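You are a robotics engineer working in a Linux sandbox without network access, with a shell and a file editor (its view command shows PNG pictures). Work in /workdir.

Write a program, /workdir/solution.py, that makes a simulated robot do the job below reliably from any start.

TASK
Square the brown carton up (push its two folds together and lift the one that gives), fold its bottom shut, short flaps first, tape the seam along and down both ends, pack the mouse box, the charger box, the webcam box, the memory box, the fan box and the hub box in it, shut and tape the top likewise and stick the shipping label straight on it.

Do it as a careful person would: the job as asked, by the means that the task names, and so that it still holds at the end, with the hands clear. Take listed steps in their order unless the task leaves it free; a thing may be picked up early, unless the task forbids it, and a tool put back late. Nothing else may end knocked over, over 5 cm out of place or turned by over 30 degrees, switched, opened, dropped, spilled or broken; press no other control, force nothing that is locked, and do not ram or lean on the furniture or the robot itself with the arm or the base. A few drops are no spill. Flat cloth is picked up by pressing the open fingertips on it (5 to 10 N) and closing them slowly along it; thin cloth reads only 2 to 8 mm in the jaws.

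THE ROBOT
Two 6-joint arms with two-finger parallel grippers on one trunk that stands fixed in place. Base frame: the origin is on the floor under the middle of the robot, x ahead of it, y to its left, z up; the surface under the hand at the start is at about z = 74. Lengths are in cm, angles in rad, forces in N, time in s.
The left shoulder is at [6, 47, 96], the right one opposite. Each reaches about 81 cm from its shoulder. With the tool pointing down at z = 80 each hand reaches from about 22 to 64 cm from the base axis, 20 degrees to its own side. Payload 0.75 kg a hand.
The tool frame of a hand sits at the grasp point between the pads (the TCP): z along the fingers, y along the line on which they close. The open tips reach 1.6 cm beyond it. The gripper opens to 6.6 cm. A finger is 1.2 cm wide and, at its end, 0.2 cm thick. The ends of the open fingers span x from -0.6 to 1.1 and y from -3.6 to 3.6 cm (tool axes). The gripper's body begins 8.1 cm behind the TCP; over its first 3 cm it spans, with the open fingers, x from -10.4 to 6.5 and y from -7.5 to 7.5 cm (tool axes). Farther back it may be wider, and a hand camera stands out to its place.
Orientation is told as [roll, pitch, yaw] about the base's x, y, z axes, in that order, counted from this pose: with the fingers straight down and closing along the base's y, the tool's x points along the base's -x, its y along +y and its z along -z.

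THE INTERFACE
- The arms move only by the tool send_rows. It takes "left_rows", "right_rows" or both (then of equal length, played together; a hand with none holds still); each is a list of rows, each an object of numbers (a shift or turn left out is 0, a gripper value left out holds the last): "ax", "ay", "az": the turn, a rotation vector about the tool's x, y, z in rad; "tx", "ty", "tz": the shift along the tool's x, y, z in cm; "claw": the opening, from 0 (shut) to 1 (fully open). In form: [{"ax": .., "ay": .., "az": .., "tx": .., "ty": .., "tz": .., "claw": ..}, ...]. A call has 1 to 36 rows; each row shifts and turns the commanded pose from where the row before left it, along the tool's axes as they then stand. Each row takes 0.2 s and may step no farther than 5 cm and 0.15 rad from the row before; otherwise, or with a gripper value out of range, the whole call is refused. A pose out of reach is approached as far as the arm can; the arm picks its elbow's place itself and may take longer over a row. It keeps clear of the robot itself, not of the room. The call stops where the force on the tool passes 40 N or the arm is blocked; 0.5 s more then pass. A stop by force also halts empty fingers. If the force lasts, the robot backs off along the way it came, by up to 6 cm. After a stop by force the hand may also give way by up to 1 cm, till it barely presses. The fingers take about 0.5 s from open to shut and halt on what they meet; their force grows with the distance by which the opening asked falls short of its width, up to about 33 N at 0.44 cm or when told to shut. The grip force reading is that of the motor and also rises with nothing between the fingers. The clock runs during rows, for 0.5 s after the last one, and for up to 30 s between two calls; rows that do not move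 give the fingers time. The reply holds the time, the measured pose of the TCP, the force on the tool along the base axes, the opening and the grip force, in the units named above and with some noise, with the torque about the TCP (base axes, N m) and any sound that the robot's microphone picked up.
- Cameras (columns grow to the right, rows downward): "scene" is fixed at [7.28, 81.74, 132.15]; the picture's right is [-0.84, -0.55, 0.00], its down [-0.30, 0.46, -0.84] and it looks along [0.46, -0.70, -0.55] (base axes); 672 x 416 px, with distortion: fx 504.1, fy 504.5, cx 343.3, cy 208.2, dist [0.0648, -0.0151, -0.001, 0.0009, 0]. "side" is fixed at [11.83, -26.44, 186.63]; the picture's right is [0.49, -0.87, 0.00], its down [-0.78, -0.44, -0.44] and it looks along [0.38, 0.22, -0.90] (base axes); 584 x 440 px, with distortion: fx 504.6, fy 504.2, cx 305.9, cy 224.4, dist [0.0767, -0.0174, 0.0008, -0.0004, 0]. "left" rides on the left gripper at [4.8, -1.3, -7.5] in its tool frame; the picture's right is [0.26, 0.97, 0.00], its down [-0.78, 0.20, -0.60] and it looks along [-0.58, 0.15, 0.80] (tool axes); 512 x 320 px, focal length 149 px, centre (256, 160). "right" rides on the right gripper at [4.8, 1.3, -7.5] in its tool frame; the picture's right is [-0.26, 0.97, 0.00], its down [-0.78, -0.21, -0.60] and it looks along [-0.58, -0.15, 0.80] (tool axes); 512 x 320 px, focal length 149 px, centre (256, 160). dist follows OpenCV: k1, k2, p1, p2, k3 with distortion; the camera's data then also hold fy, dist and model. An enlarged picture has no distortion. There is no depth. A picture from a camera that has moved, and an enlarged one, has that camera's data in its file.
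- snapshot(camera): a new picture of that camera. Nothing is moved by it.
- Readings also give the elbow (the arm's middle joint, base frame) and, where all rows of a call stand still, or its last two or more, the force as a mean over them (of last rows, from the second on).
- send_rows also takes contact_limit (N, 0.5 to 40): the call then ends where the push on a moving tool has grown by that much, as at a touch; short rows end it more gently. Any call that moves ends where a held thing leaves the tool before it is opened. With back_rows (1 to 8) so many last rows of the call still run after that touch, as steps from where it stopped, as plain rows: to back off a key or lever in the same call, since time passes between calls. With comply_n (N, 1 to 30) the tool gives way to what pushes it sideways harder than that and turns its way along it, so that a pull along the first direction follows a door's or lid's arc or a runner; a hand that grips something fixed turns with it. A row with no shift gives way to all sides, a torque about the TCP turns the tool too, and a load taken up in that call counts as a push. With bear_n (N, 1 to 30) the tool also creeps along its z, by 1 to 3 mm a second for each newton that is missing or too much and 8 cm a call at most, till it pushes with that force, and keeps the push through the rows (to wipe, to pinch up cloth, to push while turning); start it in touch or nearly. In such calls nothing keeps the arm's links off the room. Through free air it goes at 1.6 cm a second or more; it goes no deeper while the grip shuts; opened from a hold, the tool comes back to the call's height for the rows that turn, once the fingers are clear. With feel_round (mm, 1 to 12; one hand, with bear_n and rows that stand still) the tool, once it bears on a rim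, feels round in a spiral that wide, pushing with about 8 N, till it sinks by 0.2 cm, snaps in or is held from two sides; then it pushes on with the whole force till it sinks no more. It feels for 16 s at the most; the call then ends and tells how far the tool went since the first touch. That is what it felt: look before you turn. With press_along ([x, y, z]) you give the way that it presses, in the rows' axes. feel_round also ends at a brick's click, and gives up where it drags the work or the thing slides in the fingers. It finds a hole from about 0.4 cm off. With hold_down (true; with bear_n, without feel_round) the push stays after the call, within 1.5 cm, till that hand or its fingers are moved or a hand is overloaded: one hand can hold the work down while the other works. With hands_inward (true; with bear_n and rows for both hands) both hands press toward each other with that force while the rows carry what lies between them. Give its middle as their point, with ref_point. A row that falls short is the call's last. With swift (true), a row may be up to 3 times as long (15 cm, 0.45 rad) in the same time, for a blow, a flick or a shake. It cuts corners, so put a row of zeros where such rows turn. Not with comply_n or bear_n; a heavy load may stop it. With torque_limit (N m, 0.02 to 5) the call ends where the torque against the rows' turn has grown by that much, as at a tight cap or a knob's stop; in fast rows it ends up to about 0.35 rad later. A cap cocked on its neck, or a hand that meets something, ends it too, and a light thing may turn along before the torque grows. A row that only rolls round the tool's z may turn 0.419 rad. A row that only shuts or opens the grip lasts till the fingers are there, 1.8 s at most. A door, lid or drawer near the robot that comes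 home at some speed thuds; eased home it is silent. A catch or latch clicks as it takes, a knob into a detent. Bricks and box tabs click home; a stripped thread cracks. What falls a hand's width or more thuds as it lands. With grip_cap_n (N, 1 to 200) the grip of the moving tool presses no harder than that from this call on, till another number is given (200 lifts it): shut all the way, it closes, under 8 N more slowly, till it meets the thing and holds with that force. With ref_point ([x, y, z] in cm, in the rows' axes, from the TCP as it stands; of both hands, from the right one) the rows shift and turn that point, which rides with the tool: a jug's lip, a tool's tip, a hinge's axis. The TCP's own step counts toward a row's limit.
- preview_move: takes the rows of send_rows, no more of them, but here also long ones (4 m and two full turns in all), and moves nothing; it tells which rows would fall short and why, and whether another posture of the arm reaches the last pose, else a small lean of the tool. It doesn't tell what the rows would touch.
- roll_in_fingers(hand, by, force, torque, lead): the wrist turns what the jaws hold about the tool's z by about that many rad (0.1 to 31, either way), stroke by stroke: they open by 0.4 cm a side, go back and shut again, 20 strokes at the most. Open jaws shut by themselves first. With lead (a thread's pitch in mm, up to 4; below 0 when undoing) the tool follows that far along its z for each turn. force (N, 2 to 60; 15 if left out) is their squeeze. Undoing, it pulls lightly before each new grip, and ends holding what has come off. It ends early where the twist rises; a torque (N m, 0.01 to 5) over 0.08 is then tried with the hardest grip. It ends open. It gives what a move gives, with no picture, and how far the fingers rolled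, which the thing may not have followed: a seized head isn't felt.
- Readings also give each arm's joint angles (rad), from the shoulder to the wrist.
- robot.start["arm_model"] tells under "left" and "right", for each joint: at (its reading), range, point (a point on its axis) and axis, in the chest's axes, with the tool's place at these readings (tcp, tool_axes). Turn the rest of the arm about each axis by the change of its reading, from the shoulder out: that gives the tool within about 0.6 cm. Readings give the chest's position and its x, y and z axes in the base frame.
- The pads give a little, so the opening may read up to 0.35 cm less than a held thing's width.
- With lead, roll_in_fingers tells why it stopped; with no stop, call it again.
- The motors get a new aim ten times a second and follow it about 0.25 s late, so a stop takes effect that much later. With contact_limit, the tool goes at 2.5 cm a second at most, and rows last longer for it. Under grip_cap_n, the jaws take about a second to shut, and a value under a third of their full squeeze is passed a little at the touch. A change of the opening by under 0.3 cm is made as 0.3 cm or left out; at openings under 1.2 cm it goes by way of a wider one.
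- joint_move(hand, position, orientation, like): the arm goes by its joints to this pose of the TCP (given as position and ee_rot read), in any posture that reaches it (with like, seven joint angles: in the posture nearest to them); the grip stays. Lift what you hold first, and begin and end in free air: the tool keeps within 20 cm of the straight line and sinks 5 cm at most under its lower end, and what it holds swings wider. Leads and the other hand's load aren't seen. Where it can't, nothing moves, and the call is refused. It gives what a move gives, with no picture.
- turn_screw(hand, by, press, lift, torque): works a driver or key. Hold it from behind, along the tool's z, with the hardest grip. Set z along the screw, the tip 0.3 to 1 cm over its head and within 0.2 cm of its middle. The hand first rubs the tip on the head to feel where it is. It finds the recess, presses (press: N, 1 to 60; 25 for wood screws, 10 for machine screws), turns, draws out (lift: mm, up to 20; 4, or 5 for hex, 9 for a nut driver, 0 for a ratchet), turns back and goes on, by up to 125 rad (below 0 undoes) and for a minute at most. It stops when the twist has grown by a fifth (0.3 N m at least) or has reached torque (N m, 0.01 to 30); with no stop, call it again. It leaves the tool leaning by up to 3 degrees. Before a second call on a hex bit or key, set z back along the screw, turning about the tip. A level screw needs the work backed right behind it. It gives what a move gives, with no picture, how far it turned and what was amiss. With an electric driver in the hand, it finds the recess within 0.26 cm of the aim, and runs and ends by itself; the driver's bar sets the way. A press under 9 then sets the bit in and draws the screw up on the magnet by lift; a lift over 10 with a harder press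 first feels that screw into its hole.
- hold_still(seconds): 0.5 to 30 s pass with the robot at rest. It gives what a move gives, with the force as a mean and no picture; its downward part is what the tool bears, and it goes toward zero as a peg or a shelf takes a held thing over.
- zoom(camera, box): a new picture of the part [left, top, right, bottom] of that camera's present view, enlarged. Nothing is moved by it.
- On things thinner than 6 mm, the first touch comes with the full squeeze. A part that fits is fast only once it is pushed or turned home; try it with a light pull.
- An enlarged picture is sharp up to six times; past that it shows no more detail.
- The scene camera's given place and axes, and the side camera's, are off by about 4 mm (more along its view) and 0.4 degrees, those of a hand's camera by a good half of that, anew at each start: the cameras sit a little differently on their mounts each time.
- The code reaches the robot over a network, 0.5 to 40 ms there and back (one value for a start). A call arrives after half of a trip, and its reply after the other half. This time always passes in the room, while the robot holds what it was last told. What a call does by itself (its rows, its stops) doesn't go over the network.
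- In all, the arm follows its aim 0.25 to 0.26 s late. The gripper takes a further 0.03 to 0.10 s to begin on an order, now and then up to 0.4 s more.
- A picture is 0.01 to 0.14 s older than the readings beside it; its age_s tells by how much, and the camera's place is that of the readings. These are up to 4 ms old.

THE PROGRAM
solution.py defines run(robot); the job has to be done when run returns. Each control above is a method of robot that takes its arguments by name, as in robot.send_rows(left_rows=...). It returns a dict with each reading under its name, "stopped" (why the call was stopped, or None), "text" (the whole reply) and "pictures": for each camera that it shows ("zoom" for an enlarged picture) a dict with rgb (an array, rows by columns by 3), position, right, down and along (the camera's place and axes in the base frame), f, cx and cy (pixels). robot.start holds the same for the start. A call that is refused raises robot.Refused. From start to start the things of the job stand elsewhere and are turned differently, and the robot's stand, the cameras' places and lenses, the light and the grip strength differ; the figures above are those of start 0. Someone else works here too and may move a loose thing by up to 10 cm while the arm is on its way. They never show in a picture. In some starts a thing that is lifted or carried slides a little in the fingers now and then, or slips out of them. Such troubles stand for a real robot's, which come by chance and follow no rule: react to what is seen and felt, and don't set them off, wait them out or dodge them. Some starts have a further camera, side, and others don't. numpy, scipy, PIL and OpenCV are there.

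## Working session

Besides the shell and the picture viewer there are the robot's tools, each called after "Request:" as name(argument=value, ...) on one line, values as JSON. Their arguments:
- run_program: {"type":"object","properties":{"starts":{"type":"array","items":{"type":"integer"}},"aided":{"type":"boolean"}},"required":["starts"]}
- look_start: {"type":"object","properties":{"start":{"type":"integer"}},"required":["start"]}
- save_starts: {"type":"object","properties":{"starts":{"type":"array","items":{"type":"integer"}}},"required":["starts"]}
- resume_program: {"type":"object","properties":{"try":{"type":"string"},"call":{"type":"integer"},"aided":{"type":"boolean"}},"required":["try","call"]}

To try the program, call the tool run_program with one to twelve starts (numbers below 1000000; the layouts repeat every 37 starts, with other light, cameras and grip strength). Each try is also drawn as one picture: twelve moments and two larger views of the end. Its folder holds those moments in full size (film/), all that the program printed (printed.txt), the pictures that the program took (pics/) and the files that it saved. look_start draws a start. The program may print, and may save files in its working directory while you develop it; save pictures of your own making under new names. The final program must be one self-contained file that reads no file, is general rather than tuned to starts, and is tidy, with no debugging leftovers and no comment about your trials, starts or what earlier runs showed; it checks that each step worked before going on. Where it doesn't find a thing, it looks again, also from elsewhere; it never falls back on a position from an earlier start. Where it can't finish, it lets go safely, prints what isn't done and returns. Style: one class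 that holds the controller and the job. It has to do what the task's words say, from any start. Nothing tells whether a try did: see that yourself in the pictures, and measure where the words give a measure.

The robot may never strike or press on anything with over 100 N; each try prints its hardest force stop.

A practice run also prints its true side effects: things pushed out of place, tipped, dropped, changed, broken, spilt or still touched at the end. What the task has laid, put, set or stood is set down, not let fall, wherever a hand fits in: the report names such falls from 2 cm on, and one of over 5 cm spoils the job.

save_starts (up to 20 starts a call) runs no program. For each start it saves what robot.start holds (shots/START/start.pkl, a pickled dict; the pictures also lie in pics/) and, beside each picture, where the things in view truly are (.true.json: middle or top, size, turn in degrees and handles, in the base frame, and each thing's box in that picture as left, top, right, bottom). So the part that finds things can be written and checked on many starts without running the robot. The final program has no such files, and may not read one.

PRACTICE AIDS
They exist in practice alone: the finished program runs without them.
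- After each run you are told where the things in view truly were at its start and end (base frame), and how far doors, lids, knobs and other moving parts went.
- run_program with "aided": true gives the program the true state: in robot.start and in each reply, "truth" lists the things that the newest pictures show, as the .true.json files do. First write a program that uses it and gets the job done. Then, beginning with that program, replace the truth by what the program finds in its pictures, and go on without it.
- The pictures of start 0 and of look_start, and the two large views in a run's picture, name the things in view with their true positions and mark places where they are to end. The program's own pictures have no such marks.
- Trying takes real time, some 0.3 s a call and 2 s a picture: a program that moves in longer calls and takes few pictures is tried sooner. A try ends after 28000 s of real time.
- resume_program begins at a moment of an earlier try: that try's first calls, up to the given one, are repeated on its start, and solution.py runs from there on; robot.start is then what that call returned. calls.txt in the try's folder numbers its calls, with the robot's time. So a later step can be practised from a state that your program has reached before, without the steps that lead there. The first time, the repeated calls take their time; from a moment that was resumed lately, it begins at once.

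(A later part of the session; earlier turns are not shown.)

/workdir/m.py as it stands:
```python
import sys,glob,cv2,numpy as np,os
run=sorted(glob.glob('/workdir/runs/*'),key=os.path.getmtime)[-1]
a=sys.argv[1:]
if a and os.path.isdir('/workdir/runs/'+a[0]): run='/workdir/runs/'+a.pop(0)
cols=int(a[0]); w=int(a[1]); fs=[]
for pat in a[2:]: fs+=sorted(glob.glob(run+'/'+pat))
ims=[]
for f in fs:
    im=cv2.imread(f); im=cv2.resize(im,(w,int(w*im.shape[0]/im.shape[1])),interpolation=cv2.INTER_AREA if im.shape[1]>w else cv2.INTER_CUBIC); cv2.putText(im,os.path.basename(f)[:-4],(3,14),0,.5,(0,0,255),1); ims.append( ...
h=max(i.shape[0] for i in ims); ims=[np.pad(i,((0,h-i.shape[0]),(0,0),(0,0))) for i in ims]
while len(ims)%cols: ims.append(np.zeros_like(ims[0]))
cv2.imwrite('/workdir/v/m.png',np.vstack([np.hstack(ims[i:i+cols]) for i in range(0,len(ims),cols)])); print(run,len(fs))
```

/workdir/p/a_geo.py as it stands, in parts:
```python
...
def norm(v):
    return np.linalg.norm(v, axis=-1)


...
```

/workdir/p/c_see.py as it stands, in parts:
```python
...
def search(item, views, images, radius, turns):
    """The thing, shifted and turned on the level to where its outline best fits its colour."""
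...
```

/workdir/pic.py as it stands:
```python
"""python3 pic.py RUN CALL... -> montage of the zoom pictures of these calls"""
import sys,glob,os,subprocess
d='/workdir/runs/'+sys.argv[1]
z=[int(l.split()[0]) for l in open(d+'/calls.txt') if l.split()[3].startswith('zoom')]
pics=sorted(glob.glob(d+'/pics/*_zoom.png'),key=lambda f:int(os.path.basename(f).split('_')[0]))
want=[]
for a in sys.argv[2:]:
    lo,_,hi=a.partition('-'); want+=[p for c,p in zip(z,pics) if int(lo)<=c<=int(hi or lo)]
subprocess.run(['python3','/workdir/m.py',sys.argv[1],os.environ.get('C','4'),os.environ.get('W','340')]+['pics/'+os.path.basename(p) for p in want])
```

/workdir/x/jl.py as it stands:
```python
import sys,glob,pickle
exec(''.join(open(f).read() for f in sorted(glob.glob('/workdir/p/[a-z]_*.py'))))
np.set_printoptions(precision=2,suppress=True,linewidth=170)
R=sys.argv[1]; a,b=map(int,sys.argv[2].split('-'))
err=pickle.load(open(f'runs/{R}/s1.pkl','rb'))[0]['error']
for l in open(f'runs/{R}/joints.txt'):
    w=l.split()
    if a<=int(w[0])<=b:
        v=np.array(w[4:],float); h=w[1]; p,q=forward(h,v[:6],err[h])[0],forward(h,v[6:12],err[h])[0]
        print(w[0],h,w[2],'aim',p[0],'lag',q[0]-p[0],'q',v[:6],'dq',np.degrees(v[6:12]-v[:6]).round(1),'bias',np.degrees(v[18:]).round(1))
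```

```bash
cd /workdir && sed -n 128,200p runs/129_start430/log.txt | cut -c1-260; python3 x/jl.py 129_start430 800-826; python3 pic.py 129_start430 833-843
```

```text
STEP 16 shut and tape the top  call 768 t 1066 real 958
   774 spot carton crate [37.49 -5.76 79.2 ] yaw 0.2 [  0.  87.  85. -90. -90.] q0.89 c0.56 moved 0.0 | err [-0.08  0.09  0.  ] -0.8 bab=90 bat=-90 baw=89 frt=-90 let=88 lew=91 rit=87 riw=91 | hover:1286 close_long_flaps:1800 tape_seam:2066
   782 spot carton crate [38.04 -5.8  79.2 ] yaw 0.2 [ 0. 90. 90. 90. 90.] q0.87 c0.53 moved 0.6 | err [0.07 0.15 0.  ] -0.8 bab=90 bat=89 baw=89 frb=90 frt=90 let=90 lew=91 rit=90 riw=91 | close_long_flaps:1805 tape_seam:2066
   789 spot carton crate [37.99 -5.88 79.2 ] yaw 0.7 [ 1. 90. 90. 90. 90.] q0.93 c0.59 moved 0.1 | err [-0.2   0.07  0.  ] -0.3 bab=90 bat=88 baw=89 frb=90 frt=90 let=90 rit=90 riw=91 | check_seam:1816 close_long_flaps:1812 tape_seam:2066
   794 spot gun gun [ 43.79 -25.28  76.9 ] yaw 2.7 q0.94 c0.60 moved 0.0 | err [-0.11  0.22  0.  ] -0.3 tilt 0 | hover:1286 close_in:1294 grip_gun:1933
   798 spot gun gun [ 43.76 -25.28  76.9 ] yaw 2.8 q0.93 c0.61 moved 0.0 | err [-0.14  0.22  0.  ] -0.2 tilt 0 | close_in:1297 grip_gun:1933 take_gun:1962
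   805 gauge gun slid [ 0.1  -0.05 -0.43] [ 0.2  3.  -0.6] w 2.18 | err [-0.55 -0.05  1.05] 0.2 tilt 93 | gauge_gun:1978 tape_seam:2069
   807 spot carton crate [38.02 -5.9  79.2 ] yaw 0.6 [ 1. 90. 90. 90. 90.] q0.94 c0.55 moved 0.0 | err [-0.18  0.05  0.  ] -0.4 bab=90 bat=88 baw=89 frb=90 frt=90 let=90 rit=90 riw=91 | tape_seam:2070
    810 heard: rip
   814 gauge gun slid [-0.06 -0.    0.11] [ 0.5 -0.  -0.6] w 2.30 | err [-0.66 -0.02  1.24] -0.5 tilt 90 | gauge_gun:1978 tape_end:2026 tape_seam:2071
    815 heard: snap, rip, snap, rip
    816 heard: snap, rip, rip
   820 gauge gun slid [ 0.17 -0.02 -0.08] [ 0.5  0.2 -0.3] w 2.18 | err [-0.5 -0.   1.2] -1.7 tilt 90 | gauge_gun:1978 tape_end:2034 tape_seam:2071
    822 heard: rip
    823 heard: rip
    825 heard: rip, rip
    826 heard: rip, rip, rip
    827 heard: rip
    828 heard: rip
    832 heard: rip
   836 gauge gun slid [ 0.32  0.08 -0.  ] [ 0.4  1.2 -1.2] w 2.40 | err [-1.46 -0.01 -1.65] 0.5 tilt 88 | gauge_gun:1978 tape_end:2026 tape_seam:2083
    838 heard: rip
   842 gauge gun slid [1.06 0.04 0.09] [-1.1  1.4  2.1] w 2.21 | err [-0.25 -0.03 -0.21] 0.3 tilt 89 | gauge_gun:1978 tape_end:2026 tape_seam:2083
    843 heard: rip
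    845 right hand out of reach, approached as far as the arm can: row 1 (row 1: the arm would meet the robot's body; short by 0.1 cm and 0.052 rad)
ERROR 16 845 RuntimeError('the arm stopped short (out of reach)') ['tape_seam:2083', 'tape_end:2025', 'move:1075', 'heed:965']
RECOVER 845
    850 heard: snap
   853 gauge gun slid [-0.09  0.27 -0.56] [-0.3  3.8 -0.1] w 2.18 | err [-0.17 -0.06  0.24] 4.8 tilt 93 | gauge_gun:1978 put_gun_back:1983 free_hand:2193
   859 spot gun gun [ 43.09 -25.19  76.9 ] yaw 1.5 q0.96 c0.51 moved 0.2 | err [-0.11  0.21  0.  ] -0.5 tilt 0 | let_go_of_gun:1948 put_gun_back:1986 free_hand:2193
   865 spot carton crate [35.01 -5.6  79.2 ] yaw 3.1 [ 1. 90. 90. 90. 90.] q0.71 c0.59 moved 3.0 | err [-0.12  0.16  0.  ] 0.1 bat=90 frb=90 frt=90 leb=90 let=90 lew=91 | recover:2236 recover:2371 <genexpr>:2255
STEP 16 shut and tape the top  call 865 t 1208 real 1093
   871 spot carton crate [34.96 -5.55 79.2 ] yaw 3.1 [ 1. 90. 90. 90. 90.] q0.65 c0.56 moved 0.1 | err [-0.18  0.2   0.  ] 0.1 bab=90 bat=90 baw=89 frt=90 let=90 rit=90 riw=91 | hover:1286 close_long_flaps:1800 tape_seam:2066
   879 spot carton crate [35.05 -5.62 79.2 ] yaw 3.4 [ 1. 90. 90. 90. 90.] q0.63 c0.48 moved 0.1 | err [-0.05  0.04  0.  ] 0.4 bab=90 bat=90 baw=89 frb=90 frt=90 let=90 lew=91 rit=90 riw=91 | close_long_flaps:1805 tape_seam:2066
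   887 spot gun gun [ 43.08 -25.23  76.9 ] yaw 2.0 q0.94 c0.58 moved 0.0 | err [-0.12  0.17  0.  ] -0.0 tilt 0 | hover:1286 close_in:1294 grip_gun:1933
   891 spot gun gun [ 43.09 -25.21  76.9 ] yaw 2.0 q0.94 c0.60 moved 0.0 | err [-0.11  0.19  0.  ] -0.0 tilt 0 | close_in:1297 grip_gun:1933 take_gun:1962
   898 gauge gun slid [-0.18 -0.03  0.05] [-0.1 -1.4  0.2] w 2.18 | err [-0.11 -0.1   0.09] 0.7 tilt 89 | gauge_gun:1978 tape_seam:2069
   900 spot carton crate [35.1  -5.83 79.2 ] yaw 3.0 [ 1. 90. 90. 90. 90.] q0.79 c0.48 moved 0.2 | err [-0.15  0.03  0.  ] 0.0 bab=90 bat=90 baw=89 frb=90 frt=90 let=90 rit=90 riw=91 | tape_seam:2070
    904 heard: rip
   908 gauge gun slid [0.28 0.25 0.02] [ 0.  -0.1  2. ] w 2.27 | err [-0.02 -0.02 -0.09] 0.1 tilt 90 | gauge_gun:1978 tape_end:2026 tape_seam:2071
    910 heard: rip, rip
   914 gauge gun slid [ 0.11  0.03 -0.06] [0.5 0.1 0.9] w 2.18 | err [-0.14  0.01 -0.15] -2.0 tilt 91 | gauge_gun:1978 tape_end:2034 tape_seam:2071
    916 heard: rip
    917 heard: rip
    919 heard: rip, rip, rip
    926 heard: rip
   933 gauge gun slid [ 0.15 -0.05  0.31] [ 0.9 -1.5  0. ] w 2.50 | err [-0.06  0.03  0.14] -0.3 tilt 90 | gauge_gun:1978 tape_end:2026 tape_seam:2083
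    934 heard: rip
    935 heard: rip, rip
   939 gauge gun slid [ 0.27 -0.05 -0.19] [-0.7  1.4 -1.1] w 2.30 | err [-0.07  0.14  0.14] -0.5 tilt 90 | gauge_gun:1978 tape_end:2034 tape_seam:2083
    940 heard: snap
   946 gauge gun slid [-0.36  0.02 -0.15] [-0.6  0.9 -0.8] w 2.18 | err [-0.21  0.02  0.42] 2.3 tilt 90 | gauge_gun:1978 put_gun_back:1983 tape_seam:2087
   952 spot gun gun [ 43.72 -25.51  76.9 ] yaw 2.6 q0.94 c0.56 moved 0.7 | err [-0.08  0.19  0.  ] -0.4 tilt 0 | let_go_of_gun:1948 put_gun_back:1986 tape_seam:2087
   954 spot carton crate [34.83 -4.83 79.2 ] yaw 2.6 [ 1. 90. 90. 90. 90.] q0.62 c0.44 moved 1.0 | err [-0.18  0.12  0.  ] -0.4 bab=90 bat=90 baw=89 frb=90 frt=90 let=90 rit=90 | tape_seam:2089
   tape [0.15 0.19 0.21 0.37 0.35 0.32 0.35 0.36 0.35 0.36 0.35 0.35 0.35 0.35 0.35 0.35 0.36]
STEP 17 peel the label off  call 964 t 1353 real 1223
   970 spot feeder feeder [ 54.18 -45.56  81.5 ] yaw 22.6 q0.96 c0.73 moved 0.0 | err [-0.22  0.04  0.  ] -0.4 | hover:1286 take_label:2109 peel_label:2120
   976 MISS feeder feeder [ 54.22 -45.61  81.5 ] yaw 22.8 q0.55 c-0.14 moved 0.1 | err [ -2.68  -1.21 -10.1 ] 0.8 | peel_label:2121
STEP 18 lay it on the carton  call 976 t 1370 real 1234
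   978 spot carton crate [34.82 -4.82 79.2 ] yaw 2.9 [ 1. 90. 90. 90. 90.] q0.69 c0.57 moved 0.0 | err [-0.15  0.13  0.  ] -0.1 frb=90 frt=90 let=90 lew=91 | lay_label:2128
STEP 19 press it down  call 989 t 1402 real 1258
   995 spot carton crate [34.75 -4.92 79.2 ] yaw 2.6 [ 1. 90. 90. 90. 90.] q0.82 c0.49 moved 0.1 | err [-0.16  0.13  0.  ] 0.6 bab=90 bat=90 baw=89 frb=90 frt=90 leb=90 let=90 lew=91 rit=90 riw=91 | hover:1286 press_label:2147
   1003 spot carton crate [34.87 -5.02 79.2 ] yaw 2.7 [ 1. 90. 90. 90. 90.] q0.80 c0.51 moved 0.1 | err [-0.13 -0.06  0.  ] 0.7 bat=90 baw=89 frb=90 frt=90 let=90 rit=90 riw=91 | press_label:2152
   1005 spot label label [35.29 -8.89 84.55] yaw 2.7 q0.99 c0.79 moved 0.3 | err [-0.21  0.11  0.05] -0.3 | press_label:2153
STEP 20 take the hands away  call 1005 t 1432 real 1277
END call 1005 t 1432 real 1277
800 right grip aim [ 39.07 -27.2   76.9 ] lag [-0.14  0.1  -0.07] q [ 0.56  0.48  1.96 -0.05  0.68  0.5 ] dq [ 0.3  0.   0.1 -0.2 -0.1  0.2] bias [-0.  0. -0. -0.  0.  0.]
801 right move aim [ 46.7  -25.93 117.72] lag [ 0.16  0.06 -0.13] q [0.05 0.19 1.61 1.53 1.51 1.17] dq [ 0.1  0.6 -0.4  0.2  0.3  0.3] bias [-0.  0. -0. -0.  0.  0.]
802 right move aim [ 51.38  -5.66 106.92] lag [-0.02 -0.01  0.29] q [0.46 0.61 1.3  1.68 1.14 1.02] dq [ 0.  -0.2  0.   0.3  0.   0.2] bias [-0.  0. -0. -0.  0.  0.]
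808 right move aim [52.07 -5.85 99.9 ] lag [0.05 0.04 0.31] q [0.45 0.72 1.33 1.68 1.14 0.93] dq [ 0.   0.  -0.2  0.6  0.3  0.2] bias [-0.  0. -0. -0.  0.  0.]
809 right move aim [50.67 -5.86 99.9 ] lag [ 0.18 -0.14 -0.24] q [0.46 0.68 1.41 1.7  1.14 0.89] dq [-0.2  0.3  0.1  0.3  0.  -0.8] bias [-0.  0. -0. -0.  0.  0.]
810 right move aim [50.52 -5.86 99.9 ] lag [ 0.36 -0.21 -0.07] q [0.46 0.67 1.41 1.7  1.14 1.03] dq [-0.3  0.1  0.1  0.7 -0.3 -3.3] bias [-0.  0. -0. -0.  0.  0.]
811 right move aim [50.48 -5.86 99.9 ] lag [ 0.49 -0.26 -0.04] q [0.46 0.67 1.42 1.7  1.14 1.07] dq [-0.3  0.1  0.   0.7 -0.4 -3.9] bias [-0.  0. -0. -0.  0.  0.]
815 right move aim [50.48 -5.86 99.11] lag [ 0.31 -0.28  0.68] q [0.46 0.69 1.42 1.71 1.14 1.05] dq [-0.3 -0.6  0.1  0.5 -0.1 -3.2] bias [-0.  0. -0. -0.  0.  0.]
816 right move aim [ 50.48  -5.86 102.14] lag [ 0.39 -0.21 -0.25] q [0.46 0.63 1.4  1.68 1.13 1.12] dq [-0.3  0.5 -0.3  0.3  0.1 -3.3] bias [-0.  0. -0. -0.  0.  0.]
817 right move aim [ 52.07  -5.85 103.64] lag [-0.   -0.15  0.27] q [0.45 0.66 1.3  1.64 1.13 1.02] dq [-0.1 -0.5  0.4  0.1 -0.2  0.5] bias [-0.  0. -0. -0.  0.  0.]
821 right move aim [ 48.02  -5.87 107.09] lag [ 0.12  0.22 -0.21] q [0.48 0.5  1.45 1.64 1.11 1.  ] dq [ 0.2  0.6 -0.3  0.5 -0.   0.3] bias [-0.  0. -0. -0.  0.  0.]
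822 right move aim [ 48.02  -5.87 103.79] lag [ 0.14 -0.07  1.73] q [0.48 0.55 1.49 1.68 1.12 0.91] dq [-0.1 -0.9 -0.5  1.6  0.5 -2.6] bias [-0.  0. -0. -0.  0.  0.]
823 right move aim [ 42.97  -5.93 103.76] lag [ 1.1  -0.51 -0.13] q [0.53 0.42 1.72 1.75 1.1  0.79] dq [-1.   0.6 -0.5  0.6 -0.4 -3.7] bias [-0.  0. -0. -0.  0.  0.]
824 left move aim [35.94  0.93 83.41] lag [ 0.06 -0.37  1.88] q [-0.74  0.61  1.83 -1.85  0.64  0.76] dq [ 0.1 -1.6  0.1 -1.   1.4  0.4] bias [-0.  0. -0.  0. -0. -0.]
825 right move aim [ 27.27  -6.1  103.76] lag [0.09 0.15 1.72] q [0.79 0.08 2.24 2.05 0.98 0.51] dq [ 0.2 -1.2 -0.7  1.4  0.5 -2.4] bias [-0.  0. -0. -0.  0.  0.]
826 right move aim [ 22.25  -6.16 105.75] lag [0.13 0.3  0.69] q [ 0.92 -0.07  2.34  2.14  0.87  0.41] dq [ 0.3  0.1 -0.6  1.4  0.5 -0.8] bias [-0.  0. -0. -0.  0.  0.]
/workdir/runs/129_start430 6
```

View /workdir/v/m.png

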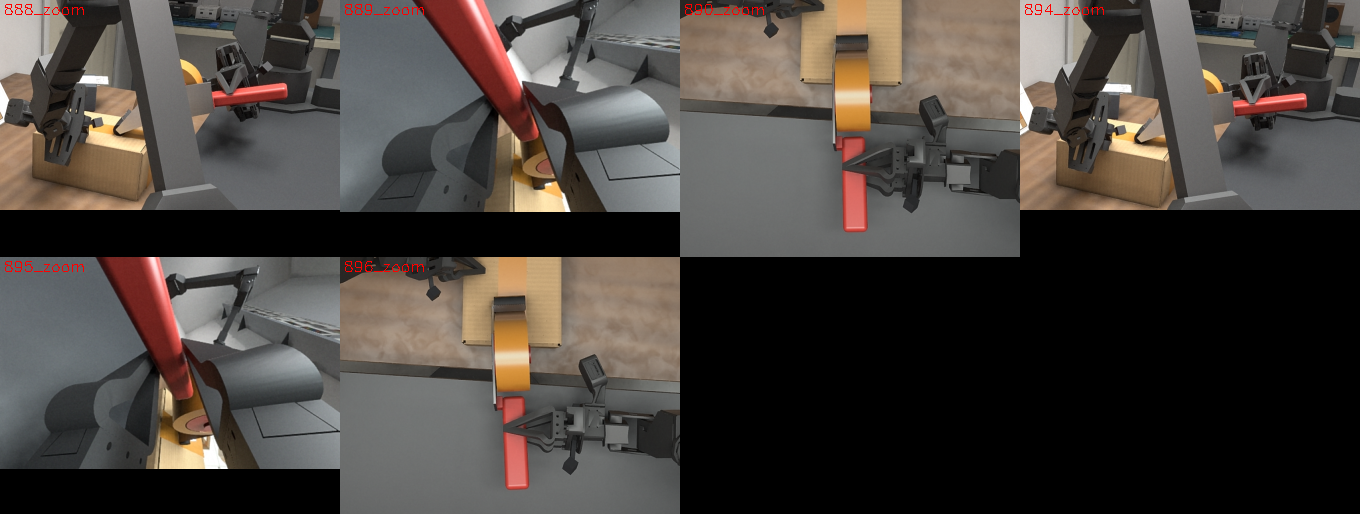

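```bash
cd /workdir && grep -H "gauge gun" runs/1[12]*_start*/log.txt | python3 -c "
import sys,re,numpy as np,collections
D=collections.defaultdict(list)
for l in sys.stdin:
    m=re.search(r'err \[([^\]]*)\]',l)
    if not m: continue
    e=np.array(m.group(1).split(),float)
    tail=re.sub(r':\d+','',l.split('|')[-1]).strip()
    D[tail].append((np.linalg.norm(e),l.strip()[:175]))
for k,v in D.items():
    a=np.array([x[0] for x in v]); print(k,len(a),np.percentile(a,[50,90,97,100]).round(2))
    for x in sorted(v)[::-1][:6]: print('    ',x[1])
"; python3 pic.py 129_start430 802-807; sed -n 1,344p p/c_see.py | grep -n "def fit" -A48
```

```text
gauge_gun tape_seam 169 [0.24 0.55 0.76 1.86]
     runs/110_start252/log.txt:   301 gauge gun slid [ 0.83 -0.28  0.67] [ 1.9 -0.7 -0.8] w 2.17 | err [ 0.59 -1.76 -0.1 ] 18.3 tilt 87 | gauge_gun:1944 tape_seam:2034
     runs/129_start430/log.txt:   805 gauge gun slid [ 0.1  -0.05 -0.43] [ 0.2  3.  -0.6] w 2.18 | err [-0.55 -0.05  1.05] 0.2 tilt 93 | gauge_gun:1978 tape_seam:2069
     runs/110_start250/log.txt:   833 gauge gun slid [0.05 0.16 0.15] [-0.5  0.2  0.1] w 2.17 | err [ 0.36 -0.73 -0.05] 1.5 tilt 90 | gauge_gun:1944 tape_seam:2034
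     runs/122_start338/log.txt:   737 gauge gun slid [-0.16 -0.01 -0.39] [0.4 3.8 0.1] w 2.18 | err [-0.39  0.11  0.69] -3.4 tilt 94 | gauge_gun:1960 tape_seam:2050
     runs/110_start215/log.txt:   743 gauge gun slid [ 0.31  0.2  -0.15] [0.3 3.  1.6] w 2.18 | err [ 0.29 -0.71 -0.16] -15.9 tilt 96 | gauge_gun:1944 tape_seam:2034
     runs/110_start250/log.txt:   342 gauge gun slid [ 0.19  0.13 -0.03] [-0.8  1.3  0.2] w 2.17 | err [ 0.33 -0.68 -0.06] 1.7 tilt 91 | gauge_gun:1944 tape_seam:2034
gauge_gun tape_end tape_seam 702 [0.27 0.54 0.81 2.43]
     runs/110_start231/log.txt:   321 gauge gun slid [-0.18 -0.1  -0.05] [-1.2  0.8  1.9] w 2.16 | err [-0.68 -0.19  2.33] -0.6 tilt 92 | gauge_gun:1944 tape_end:1999 tape_seam:203
     runs/129_start430/log.txt:   836 gauge gun slid [ 0.32  0.08 -0.  ] [ 0.4  1.2 -1.2] w 2.40 | err [-1.46 -0.01 -1.65] 0.5 tilt 88 | gauge_gun:1978 tape_end:2026 tape_seam:2083
     runs/110_start231/log.txt:   315 gauge gun slid [-0.35  0.2  -0.03] [0.4 1.5 1.1] w 2.57 | err [-0.41 -0.05  1.94] -2.1 tilt 91 | gauge_gun:1944 tape_end:1991 tape_seam:2036
     runs/110_start231/log.txt:   309 gauge gun slid [-0.3  -0.04 -0.09] [ 0.7  0.2 -0.5] w 2.42 | err [-0.65 -0.01  1.28] -6.8 tilt 91 | gauge_gun:1944 tape_end:1991 tape_seam:203
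     runs/129_start430/log.txt:   814 gauge gun slid [-0.06 -0.    0.11] [ 0.5 -0.  -0.6] w 2.30 | err [-0.66 -0.02  1.24] -0.5 tilt 90 | gauge_gun:1978 tape_end:2026 tape_seam:207
     runs/129_start430/log.txt:   820 gauge gun slid [ 0.17 -0.02 -0.08] [ 0.5  0.2 -0.3] w 2.18 | err [-0.5 -0.   1.2] -1.7 tilt 90 | gauge_gun:1978 tape_end:2034 tape_seam:2071
gauge_gun put_gun_back tape_seam 166 [0.29 0.56 0.8  1.26]
     runs/128_start400/log.txt:   355 gauge gun slid [-0.54  0.05  0.33] [1.4 4.  0.5] w 2.17 | err [-0.38 -0.61  1.04] 4.5 tilt 91 | gauge_gun:1978 put_gun_back:1983 tape_seam:208
     runs/128_start416/log.txt:   352 gauge gun slid [-0.39 -0.03 -0.17] [-0.8  0.1  0.7] w 2.16 | err [-0.39 -0.02  0.91] -2.4 tilt 91 | gauge_gun:1978 put_gun_back:1983 tape_seam
     runs/110_start287/log.txt:   823 gauge gun slid [ 0.11  0.06 -0.12] [2.5 3.1 0.1] w 2.18 | err [ 0.89  0.12 -0.29] 2.1 tilt 93 | gauge_gun:1944 put_gun_back:1949 tape_seam:205
     runs/110_start250/log.txt:   391 gauge gun slid [0.69 0.15 0.12] [ 0.7  2.5 -0.3] w 2.17 | err [ 0.25 -0.79 -0.12] 1.9 tilt 92 | gauge_gun:1944 put_gun_back:1949 tape_seam:205
     runs/110_start250/log.txt:   878 gauge gun slid [ 0.25  0.05 -0.05] [-1.4  2.3 -0.5] w 2.17 | err [ 0.31 -0.73 -0.15] 1.4 tilt 92 | gauge_gun:1944 put_gun_back:1949 tape_seam:
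     runs/110_start287/log.txt:   388 gauge gun slid [ 0.28 -0.08 -0.01] [-1.4  1.9 -0.4] w 2.18 | err [ 0.74  0.3  -0.08] 2.1 tilt 91 | gauge_gun:1944 put_gun_back:1949 tape_seam:
gauge_gun put_gun_back free_hand 3 [0.3  0.31 0.31 0.32]
     runs/122_start347/log.txt:   1067 gauge gun slid [-0.55  0.17  0.15] [1.5 0.5 0.3] w 2.34 | err [-0.2  -0.2  -0.14] -0.4 tilt 91 | gauge_gun:1960 put_gun_back:1965 free_hand:2
     runs/129_start430/log.txt:   853 gauge gun slid [-0.09  0.27 -0.56] [-0.3  3.8 -0.1] w 2.18 | err [-0.17 -0.06  0.24] 4.8 tilt 93 | gauge_gun:1978 put_gun_back:1983 free_hand:
     runs/122_start347/log.txt:   1167 gauge gun slid [-0.35  0.05  0.21] [ 1.4 -0.3 -0.8] w 2.30 | err [-0.18 -0.22 -0.07] -0.6 tilt 90 | gauge_gun:1960 put_gun_back:1965 free_han
/workdir/runs/129_start430 5
181:def fit(item, views, others, freedom, reaches=(1., .5)):
182-    """The thing, moved within its freedom till its edges lie on those of the pictures.
183-
184-    Its quality is the share of the edges in sight that were found.
185-    """
186-    free = np.flatnonzero(freedom)
187-    basis = np.diag(freedom)[free]
188-    moved, best = np.zeros(len(free)), item
189-    for reach in reaches:
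190-        ends, solids = world_edges(best), np.vstack([solids_of(best), others])
191-        marks = [m for m in (edge_marks(view, ends, solids, reach) for view in views) if m]
192-        if not marks:
193-            return SimpleNamespace(**{**vars(item), 'quality': 0., 'marks': []})
194-        slopes = np.column_stack([edge_shifts(marks, world_edges(nudged(item, moved @ basis + 1e-3 * b))) / 1e-3
195-                                  for b in basis])
196-        offsets, clear, noise = (np.concatenate([getattr(m, key) for m in marks])
197-                                 for key in ('offsets', 'clear', 'noise'))
198-        step = np.zeros(len(free))
199-        for width in np.r_[np.geomspace(reach / 2.5, .04, 8), .04, .04]:
200-            spread = np.hypot(width, noise)
201-            chance = clear * np.exp(-.5 * ((offsets - (slopes @ step)[:, None]) / spread[:, None]) ** 2)
202-            total = chance.sum(1)
203-            target, weight = (chance * offsets).sum(1) / (total + 1e-9), total / (total + .15) / spread ** 2
204-            normal = slopes.T @ (slopes * weight[:, None]) + np.eye(len(free))
205-            step = np.linalg.solve(normal, slopes.T @ (weight * target) - moved)
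206-        moved += step
207-        best = nudged(item, moved @ basis)
208-    best.quality = np.sum(np.minimum(total / .6, 1) / noise) / max(np.sum(1 / noise), 70)
209-    best.marks = marks, target, weight
210-    return best
211-
212-
213-ON_TABLE = vec(2, 2, 0, 0, 0, .3)
214-ALL_ROUND = np.radians(np.arange(-180, 180, 12))
215-HALF_ROUND = np.radians(np.arange(-90, 90, 12))
216-
217-
218-def polished(match, views, others, freedom):
219-    """The best of the fits that begin a little off this one."""
220-    sizes = np.r_[[.8] * 3, [.09] * 3, [.2] * len(match.angles)]
221-    hops = [hop * times for hop in np.diag(sizes)[freedom > .05 * sizes]
222-            for times in ((1, -1, 2, -2) if hop[6:].any() else (1, -1))]
223-    for _ in range(3):
224-        if match.quality > .94:
225-            break
226-        other = max((fit(nudged(match, hop), views, others, freedom) for hop in hops), key=lambda other: other.quality)
227-        if other.quality < match.quality + .02:
228-            break
229-        match = other
```

View /workdir/v/m.png

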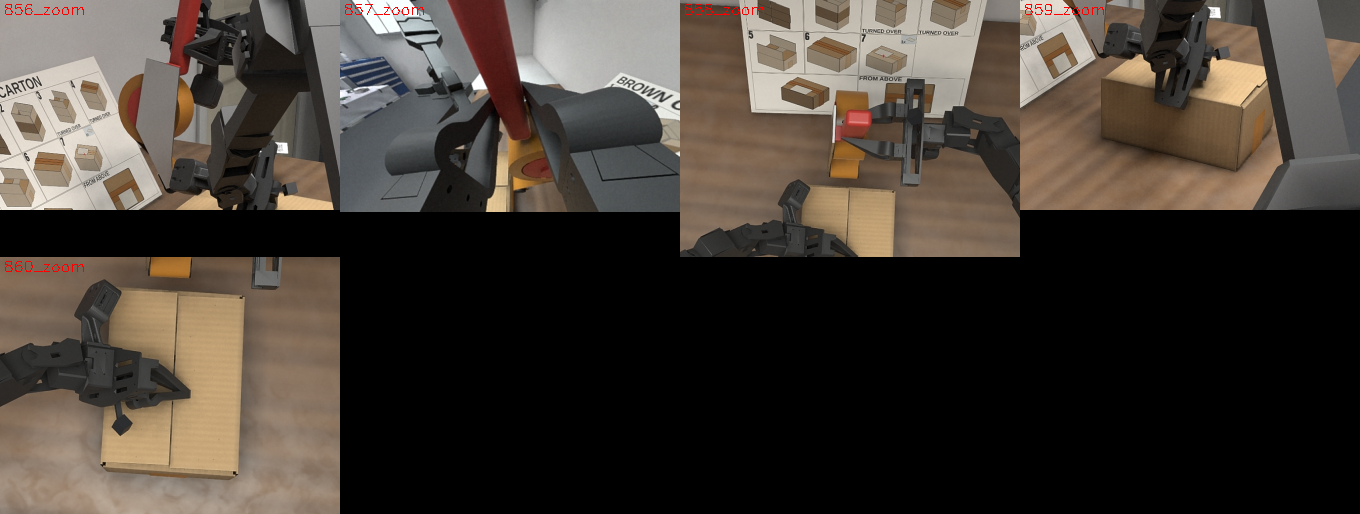

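```bash
cd /workdir && sed -n '/^STEP 9/,/^STEP 10/p' runs/129_start422/log.txt | cut -c1-230 | head -70; python3 x/jl.py 129_start422 515-575 | cut -c1-120; grep -n "BOXES =" -A3 p/b_things.py; grep -l "lay_flat" runs/1*/log.txt
```

```text
STEP 9 pack the fan box  call 492 t 758 real 713
   496 spot fan fan [53.35 51.09 75.2 ] yaw 59.5 q0.96 c0.52 moved 0.1 | err [-0.05 -0.31  0.  ] -0.5 tilt 0 | hover:1286 close_in:1294 take_box:1462
   503 spot fan fan [53.35 51.1  75.2 ] yaw 59.1 q0.96 c0.47 moved 0.0 | err [-0.05 -0.3   0.  ] -0.9 tilt 0 | close_in:1297 take_box:1462 pack:1565
  STOPPED 506 stopped in row 3 (left hand): the held thing left the tool; the commanded pose is now the measured one
ERROR 9 506 RuntimeError('the arm stopped short (stopped in row 3 (left hand): the held thing left the tool; the commanded pose is now the measured one)') ['pack:1565', 'take_box:1475', 'move:1075', 'heed:965']
RECOVER 506
   515 spot fan fan [50.89 42.17 75.2 ] yaw 117.6 q0.94 c0.14 moved 9.5 | err [ -4.31 -11.33  -1.5 ] -30.4 tilt 90 | <genexpr>:1245 spot_fallen:1246 find_fallen:1276
   515 spot fan fan [49.74 41.26 76.1 ] yaw 122.9 q0.96 c0.07 moved 10.7 | err [ -5.46 -12.24  -0.6 ] -25.1 tilt 90 | <genexpr>:1245 spot_fallen:1246 find_fallen:1276
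   515 MISS fan fan [54.38 51.69 78.4 ] yaw 151.0 q0.67 c0.52 moved 1.0 | err [-0.82 -1.81  1.7 ] 3.0 tilt 90 | <genexpr>:1245 spot_fallen:1246 find_fallen:1276
   515 MISS fan fan [31.7  44.34 79.7 ] yaw -5.8 q0.78 c0.12 moved 22.9 | err [-23.5   -9.16   3.  ] 26.2 tilt 90 | <genexpr>:1245 spot_fallen:1246 find_fallen:1276
   515 spot fan fan [55.03 53.03 76.63] yaw -32.9 q0.98 c0.69 moved 2.3 | err [-0.17 -0.47 -0.07] -0.9 tilt 90 | <genexpr>:1245 spot_fallen:1246 find_fallen:1276
   515 spot fan fan [55.04 53.04 76.59] yaw -133.8 q0.97 c0.70 moved 2.3 | err [-0.16 -0.46 -0.11] -11.8 tilt 90 | <genexpr>:1245 spot_fallen:1246 find_fallen:1276
   515 MISS fan fan [44.93 55.12 76.52] yaw -60.9 q0.97 c0.13 moved 9.4 | err [-10.27   1.62  -0.18] -28.9 tilt 90 | <genexpr>:1245 spot_fallen:1246 find_fallen:1276
   515 MISS fan fan [55.74 53.79 76.96] yaw 57.0 q0.74 c0.33 moved 3.4 | err [0.54 0.29 0.26] -1.0 tilt 90 | <genexpr>:1245 spot_fallen:1246 find_fallen:1276
   515 MISS fan fan [55.58 53.31 76.11] yaw -31.3 q0.73 c0.46 moved 2.9 | err [ 0.38 -0.19 -0.59] 0.7 tilt 90 | <genexpr>:1245 spot_fallen:1246 find_fallen:1276
   515 MISS fan fan [44.93 55.1  76.52] yaw 29.1 q0.98 c0.14 moved 9.4 | err [-10.27   1.6   -0.18] -28.9 tilt 90 | <genexpr>:1245 spot_fallen:1246 find_fallen:1276
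   521 spot carton crate [37.77  5.84 79.2 ] yaw 0.2 [  0.   0.  -0. -87. -90.] q0.97 c0.65 moved 0.3 | err [-0.1  -0.11  0.  ] 0.2 bat=-88 | recover:2236 recover:2371 <genexpr>:2255
   530 MISS fan fan [58.21 57.6  75.2 ] yaw 145.6 q0.72 c0.31 moved 5.5 | err [ 0.81  0.9  -1.5 ] -0.4 tilt 90 | <genexpr>:1245 spot_fallen:1246 find_fallen:1276
   530 MISS fan fan [58.   57.41 76.1 ] yaw 158.4 q0.77 c0.25 moved 5.3 | err [ 0.6   0.71 -0.6 ] 12.4 tilt 90 | <genexpr>:1245 spot_fallen:1246 find_fallen:1276
   530 MISS fan fan [57.36 56.01 78.4 ] yaw 158.3 q0.68 c0.30 moved 3.8 | err [-0.04 -0.69  1.7 ] 12.3 tilt 90 | <genexpr>:1245 spot_fallen:1246 find_fallen:1276
   530 MISS fan fan [56.37 55.22 79.7 ] yaw 143.7 q0.65 c0.32 moved 2.5 | err [-1.03 -1.48  3.  ] -2.3 tilt 90 | <genexpr>:1245 spot_fallen:1246 find_fallen:1276
   530 spot fan fan [57.38 56.48 76.58] yaw -33.2 q1.00 c0.61 moved 4.2 | err [-0.02 -0.22 -0.12] 0.8 tilt 90 | <genexpr>:1245 spot_fallen:1246 find_fallen:1276
   530 spot fan fan [57.38 56.46 76.6 ] yaw 45.1 q1.00 c0.61 moved 4.1 | err [-0.02 -0.24 -0.1 ] -10.9 tilt 90 | <genexpr>:1245 spot_fallen:1246 find_fallen:1276
   530 MISS fan fan [57.76 57.02 76.57] yaw -18.7 q0.77 c0.23 moved 4.8 | err [ 0.36  0.32 -0.13] 15.3 tilt 90 | <genexpr>:1245 spot_fallen:1246 find_fallen:1276
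   530 MISS fan fan [57.73 56.94 76.18] yaw 52.6 q0.76 c0.45 moved 4.7 | err [ 0.33  0.24 -0.52] -3.4 tilt 90 | <genexpr>:1245 spot_fallen:1246 find_fallen:1276
   530 MISS fan fan [57.83 56.96 76.08] yaw -36.4 q0.81 c0.42 moved 4.8 | err [ 0.43  0.26 -0.62] -2.4 tilt 90 | <genexpr>:1245 spot_fallen:1246 find_fallen:1276
   530 MISS fan fan [57.41 56.3  76.78] yaw 52.5 q0.74 c0.41 moved 4.0 | err [ 0.01 -0.4   0.08] -3.5 tilt 90 | <genexpr>:1245 spot_fallen:1246 find_fallen:1276
STEP 9 pack the fan box  call 530 t 810 real 752
   534 spot fan fan [57.38 56.52 76.58] yaw -32.7 q0.99 c0.66 moved 0.0 | err [-0.02 -0.18 -0.12] 1.3 tilt 90 | hover:1286 close_in:1294 take_box:1462
ERROR 9 534 RuntimeError('the fan box does not lie flat') ['pack:1561', 'move_box:1535', 'take_box:1462', 'close_in:1294', 'hover:1286', 'find:1265']
RECOVER 534
   543 spot carton crate [37.77  5.84 79.2 ] yaw 0.3 [  0.   0.  -0. -87. -90.] q0.96 c0.66 moved 0.0 | err [-0.09 -0.11  0.  ] 0.3 bab=90 bat=-88 baw=90 leb=90 let=1 lew=90 rib=90 | recover:2236 recover:2371 <genexpr>:2255
   550 MISS fan fan [60.52 61.15 75.2 ] yaw -34.8 q0.70 c0.36 moved 5.6 | err [ 0.82  0.95 -1.5 ] 0.2 tilt 90 | <genexpr>:1245 spot_fallen:1246 find_fallen:1276
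   550 MISS fan fan [50.53 42.36 76.1 ] yaw -57.4 q0.75 c0.12 moved 15.7 | err [ -9.17 -17.84  -0.6 ] -22.4 tilt 90 | <genexpr>:1245 spot_fallen:1246 find_fallen:1276
   550 MISS fan fan [58.86 58.34 78.4 ] yaw -27.3 q0.64 c0.38 moved 2.3 | err [-0.84 -1.86  1.7 ] 7.7 tilt 90 | <genexpr>:1245 spot_fallen:1246 find_fallen:1276
   550 MISS fan fan [58.94 59.11 79.7 ] yaw -34.3 q0.53 c0.32 moved 3.0 | err [-0.76 -1.09  3.  ] 0.7 tilt 90 | <genexpr>:1245 spot_fallen:1246 find_fallen:1276
   550 spot fan fan [59.66 59.95 76.58] yaw -31.7 q0.99 c0.64 moved 4.1 | err [-0.04 -0.25 -0.12] 3.3 tilt 90 | <genexpr>:1245 spot_fallen:1246 find_fallen:1276
   550 spot fan fan [59.65 59.95 76.58] yaw 70.3 q1.00 c0.64 moved 4.1 | err [-0.05 -0.25 -0.12] 15.3 tilt 90 | <genexpr>:1245 spot_fallen:1246 find_fallen:1276
   550 MISS fan fan [59.62 59.83 76.18] yaw -35.4 q0.72 c0.37 moved 4.0 | err [-0.08 -0.37 -0.52] -0.4 tilt 90 | <genexpr>:1245 spot_fallen:1246 find_fallen:1276
   550 MISS fan fan [60.12 60.18 76.03] yaw 58.9 q0.86 c0.42 moved 4.6 | err [ 0.42 -0.02 -0.67] 3.9 tilt 90 | <genexpr>:1245 spot_fallen:1246 find_fallen:1276
   550 MISS fan fan [60.11 60.2  75.96] yaw -30.9 q0.82 c0.41 moved 4.6 | err [ 0.41  0.   -0.74] 4.1 tilt 90 | <genexpr>:1245 spot_fallen:1246 find_fallen:1276
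   550 MISS fan fan [59.71 59.61 76.33] yaw 56.7 q0.74 c0.34 moved 3.9 | err [ 0.01 -0.59 -0.37] 1.7 tilt 90 | <genexpr>:1245 spot_fallen:1246 find_fallen:1276
STEP 9 pack the fan box  call 550 t 852 real 780
ERROR 9 550 RuntimeError('neither hand can take the fan box') ['pack:1561', 'move_box:1537']
RECOVER 550
   558 spot carton crate [37.76  5.84 79.2 ] yaw 0.2 [  0.   0.  -0. -87. -90.] q0.96 c0.68 moved 0.0 | err [-0.11 -0.11  0.  ] 0.2 bat=-88 | recover:2236 recover:2371 <genexpr>:2255
   564 MISS fan fan [62.42 64.27 75.2 ] yaw 55.4 q0.68 c0.44 moved 5.1 | err [ 0.52  0.47 -1.5 ] 1.4 tilt 90 | <genexpr>:1245 spot_fallen:1246 find_fallen:1276
   564 MISS fan fan [61.61 63.26 76.1 ] yaw 56.0 q0.79 c0.29 moved 3.8 | err [-0.29 -0.54 -0.6 ] 2.0 tilt 90 | <genexpr>:1245 spot_fallen:1246 find_fallen:1276
   564 MISS fan fan [60.74 62.04 78.4 ] yaw 145.8 q0.66 c0.50 moved 2.4 | err [-1.16 -1.76  1.7 ] 1.8 tilt 90 | <genexpr>:1245 spot_fallen:1246 find_fallen:1276
   564 MISS fan fan [61.12 62.72 79.7 ] yaw -36.1 q0.58 c0.38 moved 3.1 | err [-0.78 -1.08  3.  ] -0.1 tilt 90 | <genexpr>:1245 spot_fallen:1246 find_fallen:1276
   564 spot fan fan [61.84 63.54 76.55] yaw -31.4 q0.98 c0.71 moved 4.2 | err [-0.06 -0.26 -0.15] 4.6 tilt 90 | <genexpr>:1245 spot_fallen:1246 find_fallen:1276
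   564 spot fan fan [61.85 63.54 76.55] yaw 65.4 q0.98 c0.70 moved 4.2 | err [-0.05 -0.26 -0.15] 11.4 tilt 90 | <genexpr>:1245 spot_fallen:1246 find_fallen:1276
   564 MISS fan fan [49.38 41.08 75.82] yaw 28.8 q0.98 c0.04 moved 21.5 | err [-12.52 -22.72  -0.88] -25.2 tilt 90 | <genexpr>:1245 spot_fallen:1246 find_fallen:1276
   564 MISS fan fan [61.94 63.23 76.97] yaw 65.0 q0.81 c0.38 moved 4.0 | err [ 0.04 -0.57  0.27] 11.0 tilt 90 | <genexpr>:1245 spot_fallen:1246 find_fallen:1276
   564 MISS fan fan [61.72 62.93 77.14] yaw -20.8 q0.81 c0.38 moved 3.7 | err [-0.18 -0.87  0.44] 15.2 tilt 90 | <genexpr>:1245 spot_fallen:1246 find_fallen:1276
   564 MISS fan fan [61.74 62.74 76.86] yaw 69.6 q0.75 c0.39 moved 3.5 | err [-0.16 -1.06  0.16] 15.6 tilt 90 | <genexpr>:1245 spot_fallen:1246 find_fallen:1276
STEP 9 pack the fan box  call 564 t 882 real 805
   568 spot fan fan [61.82 63.52 76.55] yaw -31.5 q0.98 c0.74 moved 0.0 | err [-0.08 -0.28 -0.15] 4.5 tilt 90 | hover:1286 close_in:1294 take_box:1462
ERROR 9 568 RuntimeError('the fan box does not lie flat') ['pack:1561', 'move_box:1535', 'take_box:1462', 'close_in:1294', 'hover:1286', 'find:1265']
RECOVER 568
   577 spot carton crate [37.77  5.85 79.2 ] yaw 0.2 [  0.   0.  -0. -87. -90.] q0.97 c0.67 moved 0.0 | err [-0.1 -0.1  0. ] 0.2 bab=90 bat=-88 baw=90 let=1 lew=90 | recover:2236 recover:2371 <genexpr>:2255
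   586 spot fan fan [63.92 66.92 75.2 ] yaw -121.6 q0.93 c0.64 moved 4.0 | err [-0.08 -0.38  0.  ] -0.6 tilt 0 | <genexpr>:1245 spot_fallen:1246 find_fallen:1276
   586 spot fan fan [63.71 66.61 76.1 ] yaw -31.6 q0.78 c0.52 moved 3.6 | err [-0.29 -0.69  0.9 ] -0.6 tilt 0 | <genexpr>:1245 spot_fallen:1246 find_fallen:1276
   586 MISS fan fan [62.76 65.15 78.4 ] yaw -129.0 q0.65 c0.30 moved 1.9 | err [-1.24 -2.15  3.2 ] -8.0 tilt 0 | <genexpr>:1245 spot_fallen:1246 find_fallen:1276
   586 MISS fan fan [62.4  64.55 79.7 ] yaw -126.2 q0.49 c0.31 moved 1.2 | err [-1.6  -2.75  4.5 ] -5.2 tilt 0 | <genexpr>:1245 spot_fallen:1246 find_fallen:1276
   586 MISS fan fan [63.36 66.08 75.7 ] yaw -36.6 q0.84 c0.46 moved 3.2 | err [-0.64 -1.22  0.5 ] -5.6 tilt 0 | <genexpr>:1245 spot_fallen:1246 find_fallen:1276
   586 MISS fan fan [63.51 66.44 75.14] yaw 9.3 q0.86 c0.43 moved 3.7 | err [-0.49 -0.86 -0.06] 40.3 tilt 0 | <genexpr>:1245 spot_fallen:1246 find_fallen:1276
   586 spot fan fan [64.09 66.74 75.27] yaw 69.5 q0.93 c0.46 moved 4.1 | err [ 0.09 -0.56  0.07] 10.5 tilt 0 | <genexpr>:1245 spot_fallen:1246 find_fallen:1276
   586 spot fan fan [64.02 66.75 75.25] yaw -19.1 q0.93 c0.49 moved 4.1 | err [ 0.02 -0.55  0.05] 11.9 tilt 0 | <genexpr>:1245 spot_fallen:1246 find_fallen:1276
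   586 spot fan fan [63.64 67.02 74.76] yaw 66.0 q0.91 c0.45 moved 4.3 | err [-0.36 -0.28 -0.44] 7.0 tilt 0 | <genexpr>:1245 spot_fallen:1246 find_fallen:1276
516 right move aim [ 28.42 -54.1  111.84] lag [-0.04 -0.13  0.38] q [-0.3  -0.38  1.76 -0.    1.77  0.  ] dq [-0.  -0.3 
517 right move aim [ 28.48 -54.1  120.84] lag [-0.18 -0.06  0.37] q [-0.3  -0.28  1.36 -0.    2.08  0.  ] dq [-0.  -0.5 
518 right travel aim [ 28.5  -54.13 106.71] lag [-0.1   0.21  0.26] q [-0.3  -0.4   1.95  0.    1.6   0.  ] dq [ 0.5 -0.
522 left travel aim [53.48 50.63 85.31] lag [0.11 0.1  0.19] q [ 0.07  0.55  1.48  0.01  1.12 -2.48] dq [ 0.1  0.1 -0.6 
523 left settle aim [53.48 50.63 85.31] lag [ 0.19 -0.05 -0.09] q [ 0.07  0.55  1.48  0.01  1.12 -2.48] dq [-0.1  0.2 -0
524 left settle aim [53.48 50.63 85.31] lag [-0.22 -0.01 -0.37] q [ 0.07  0.55  1.48  0.01  1.12 -2.48] dq [ 0.2  0.1  0
525 left settle aim [53.48 50.63 85.31] lag [-0.25  0.06 -0.18] q [ 0.07  0.55  1.48  0.01  1.12 -2.48] dq [ 0.1  0.1  0
526 left move aim [56.41 55.14 86.31] lag [-0.01  0.2  -0.22] q [ 0.16  0.64  1.27  0.01  1.23 -2.39] dq [ 0.1  0.5 -0.4
528 left travel aim [ 28.7   53.87 106.65] lag [ 0.02 -0.17 -0.21] q [ 0.3  -0.4   1.95 -0.    1.6  -0.  ] dq [-0.2 -0.1
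531 left travel aim [53.09 49.91 78.49] lag [ 0.24 -0.16  0.09] q [-0.28  0.7   1.89  1.48  0.93 -2.45] dq [-0.1  0.1 -0
535 left grip aim [53.09 49.91 78.49] lag [ 0.34 -0.28  0.14] q [-0.28  0.7   1.89  1.48  0.93 -2.45] dq [-0.2  0.1 -0.6
536 left move aim [50.82 46.43 81.27] lag [ 0.03 -0.04 -0.11] q [-0.38  0.6   1.95  1.37  0.99 -2.42] dq [-0.1  0.3 -0.1
537 left move aim [48.55 42.96 88.06] lag [ 0.05 -0.16 -0.24] q [-0.49  0.41  1.98  1.21  1.1  -2.26] dq [-0.2  0.5 -0.2
538 right move aim [ 28.54 -54.14 111.71] lag [-0.04  0.03 -0.08] q [-0.3  -0.38  1.77 -0.    1.76  0.  ] dq [-0.3 -0.2 
539 right move aim [ 28.58 -54.15 120.71] lag [-0.09  0.1  -0.02] q [-0.3  -0.28  1.36 -0.    2.07 -0.  ] dq [-0.1 -0.3 
540 left travel aim [ 28.7   53.87 106.65] lag [-0.01 -0.08  0.04] q [ 0.3  -0.4   1.95 -0.    1.6  -0.  ] dq [-0.2 -0.2
541 right travel aim [ 28.5  -54.13 106.71] lag [-0.15  0.27  0.03] q [-0.3  -0.4   1.95  0.    1.6   0.  ] dq [ 0.2 -0.
544 left travel aim [55.89 54.19 85.16] lag [ 0.08 -0.28  0.  ] q [ 0.14  0.64  1.32  0.01  1.18 -2.42] dq [-0.4 -0.1  0
545 left settle aim [55.89 54.19 85.16] lag [ 0.11  0.02 -0.02] q [ 0.14  0.64  1.32  0.01  1.18 -2.42] dq [ 0.   0.3 -0
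546 left move aim [58.74 58.62 86.16] lag [-0.09  0.1  -0.22] q [ 0.21  0.76  1.06  0.01  1.32 -2.34] dq [ 0.2  0.2  0.1
548 left travel aim [ 28.7   53.87 106.65] lag [ 0.   -0.19  0.03] q [ 0.3  -0.4   1.95 -0.    1.6  -0.  ] dq [-0.3 -0.1
551 left move aim [ 28.72  53.95 111.65] lag [-0.11 -0.15 -0.03] q [ 0.3  -0.38  1.77 -0.    1.76  0.  ] dq [-0.1 -0.2  
552 left move aim [ 28.74  54.03 120.65] lag [ 0.03 -0.11 -0.16] q [ 0.3  -0.28  1.36 -0.    2.07 -0.  ] dq [ 0.  -0.1  
553 right move aim [ 28.54 -54.14 111.71] lag [-0.09  0.22 -0.04] q [-0.3  -0.38  1.77 -0.    1.76  0.  ] dq [ 0.1 -0.3 
554 right move aim [ 28.58 -54.15 120.71] lag [-0.24  0.14 -0.22] q [-0.3  -0.28  1.36 -0.    2.07 -0.  ] dq [-0.1 -0.7 
555 left travel aim [ 28.7   53.87 106.65] lag [-0.08 -0.19  0.12] q [ 0.3  -0.4   1.95 -0.    1.6  -0.  ] dq [-0.3 -0.3
556 right travel aim [ 28.5  -54.13 106.71] lag [ 0.04  0.03 -0.07] q [-0.3  -0.4   1.95  0.    1.6   0.  ] dq [-0.2 -0.
559 left travel aim [58.21 57.59 85.17] lag [ 0.01 -0.11 -0.05] q [ 0.2   0.74  1.13  0.01  1.27 -2.38] dq [-0.2 -0.3  0
560 left move aim [60.96 62.08 86.17] lag [-0.16  0.35 -0.48] q [ 0.27  0.9   0.79  0.01  1.45 -2.31] dq [ 0.3  0.4  0.2
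562 left travel aim [ 28.7   53.87 106.65] lag [-0.07 -0.21 -0.03] q [ 0.3  -0.4   1.95 -0.    1.6  -0.  ] dq [-0.3 -0.3
565 left travel aim [57.78 56.86 77.33] lag [ 0.02 -0.16 -0.07] q [-0.1   0.8   1.71  1.53  0.85 -2.33] dq [-0.2  0.1  0
569 left grip aim [57.78 56.86 77.33] lag [ 0.03 -0.19 -0.17] q [-0.1   0.8   1.71  1.53  0.85 -2.33] dq [-0.2  0.2 -0. 
570 left move aim [55.62 53.32 80.13] lag [ 0.09 -0.2  -0.16] q [-0.19  0.69  1.8   1.45  0.9  -2.32] dq [-0.3  0.5 -0.7
571 left move aim [53.47 49.77 86.92] lag [ 0.   -0.2  -0.31] q [-0.29  0.5   1.87  1.3   0.99 -2.19] dq [-0.3  0.7 -0.5
572 right move aim [ 28.54 -54.14 111.71] lag [ 0.   -0.   -0.17] q [-0.3  -0.38  1.77 -0.    1.76  0.  ] dq [-0.2 -0.2 
573 right move aim [ 28.58 -54.15 120.71] lag [-0.24  0.06 -0.06] q [-0.3  -0.28  1.36 -0.    2.07 -0.  ] dq [-0.3 -0.6 
574 left travel aim [ 28.7   53.87 106.65] lag [ 0.09 -0.05 -0.11] q [ 0.3  -0.4   1.95 -0.    1.6  -0.  ] dq [-0.2  0.4
575 right travel aim [ 28.5  -54.13 106.71] lag [0.01 0.1  0.07] q [-0.3  -0.4   1.95  0.    1.6   0.  ] dq [ 0.   0.1 -
5:BOXES = {'hub': vec(7.4, 3.6, 2.4), 'fan': vec(5.5, 5.5, 2.4), 'memory': vec(8, 4.2, 2),
6-         'webcam': vec(7, 5, 4.6), 'mouse': vec(9.6, 5.6, 3.8), 'charger': vec(9, 4.8, 3.4)}
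7-HALF_LENGTH, HALF_WIDTH, CARD, FLAP = 11., 8., .3, 8.1
8-SHORT_HINGE, LONG_HINGE, LID = 4.7, 5.1, 5.35
runs/107_start231/log.txt
```

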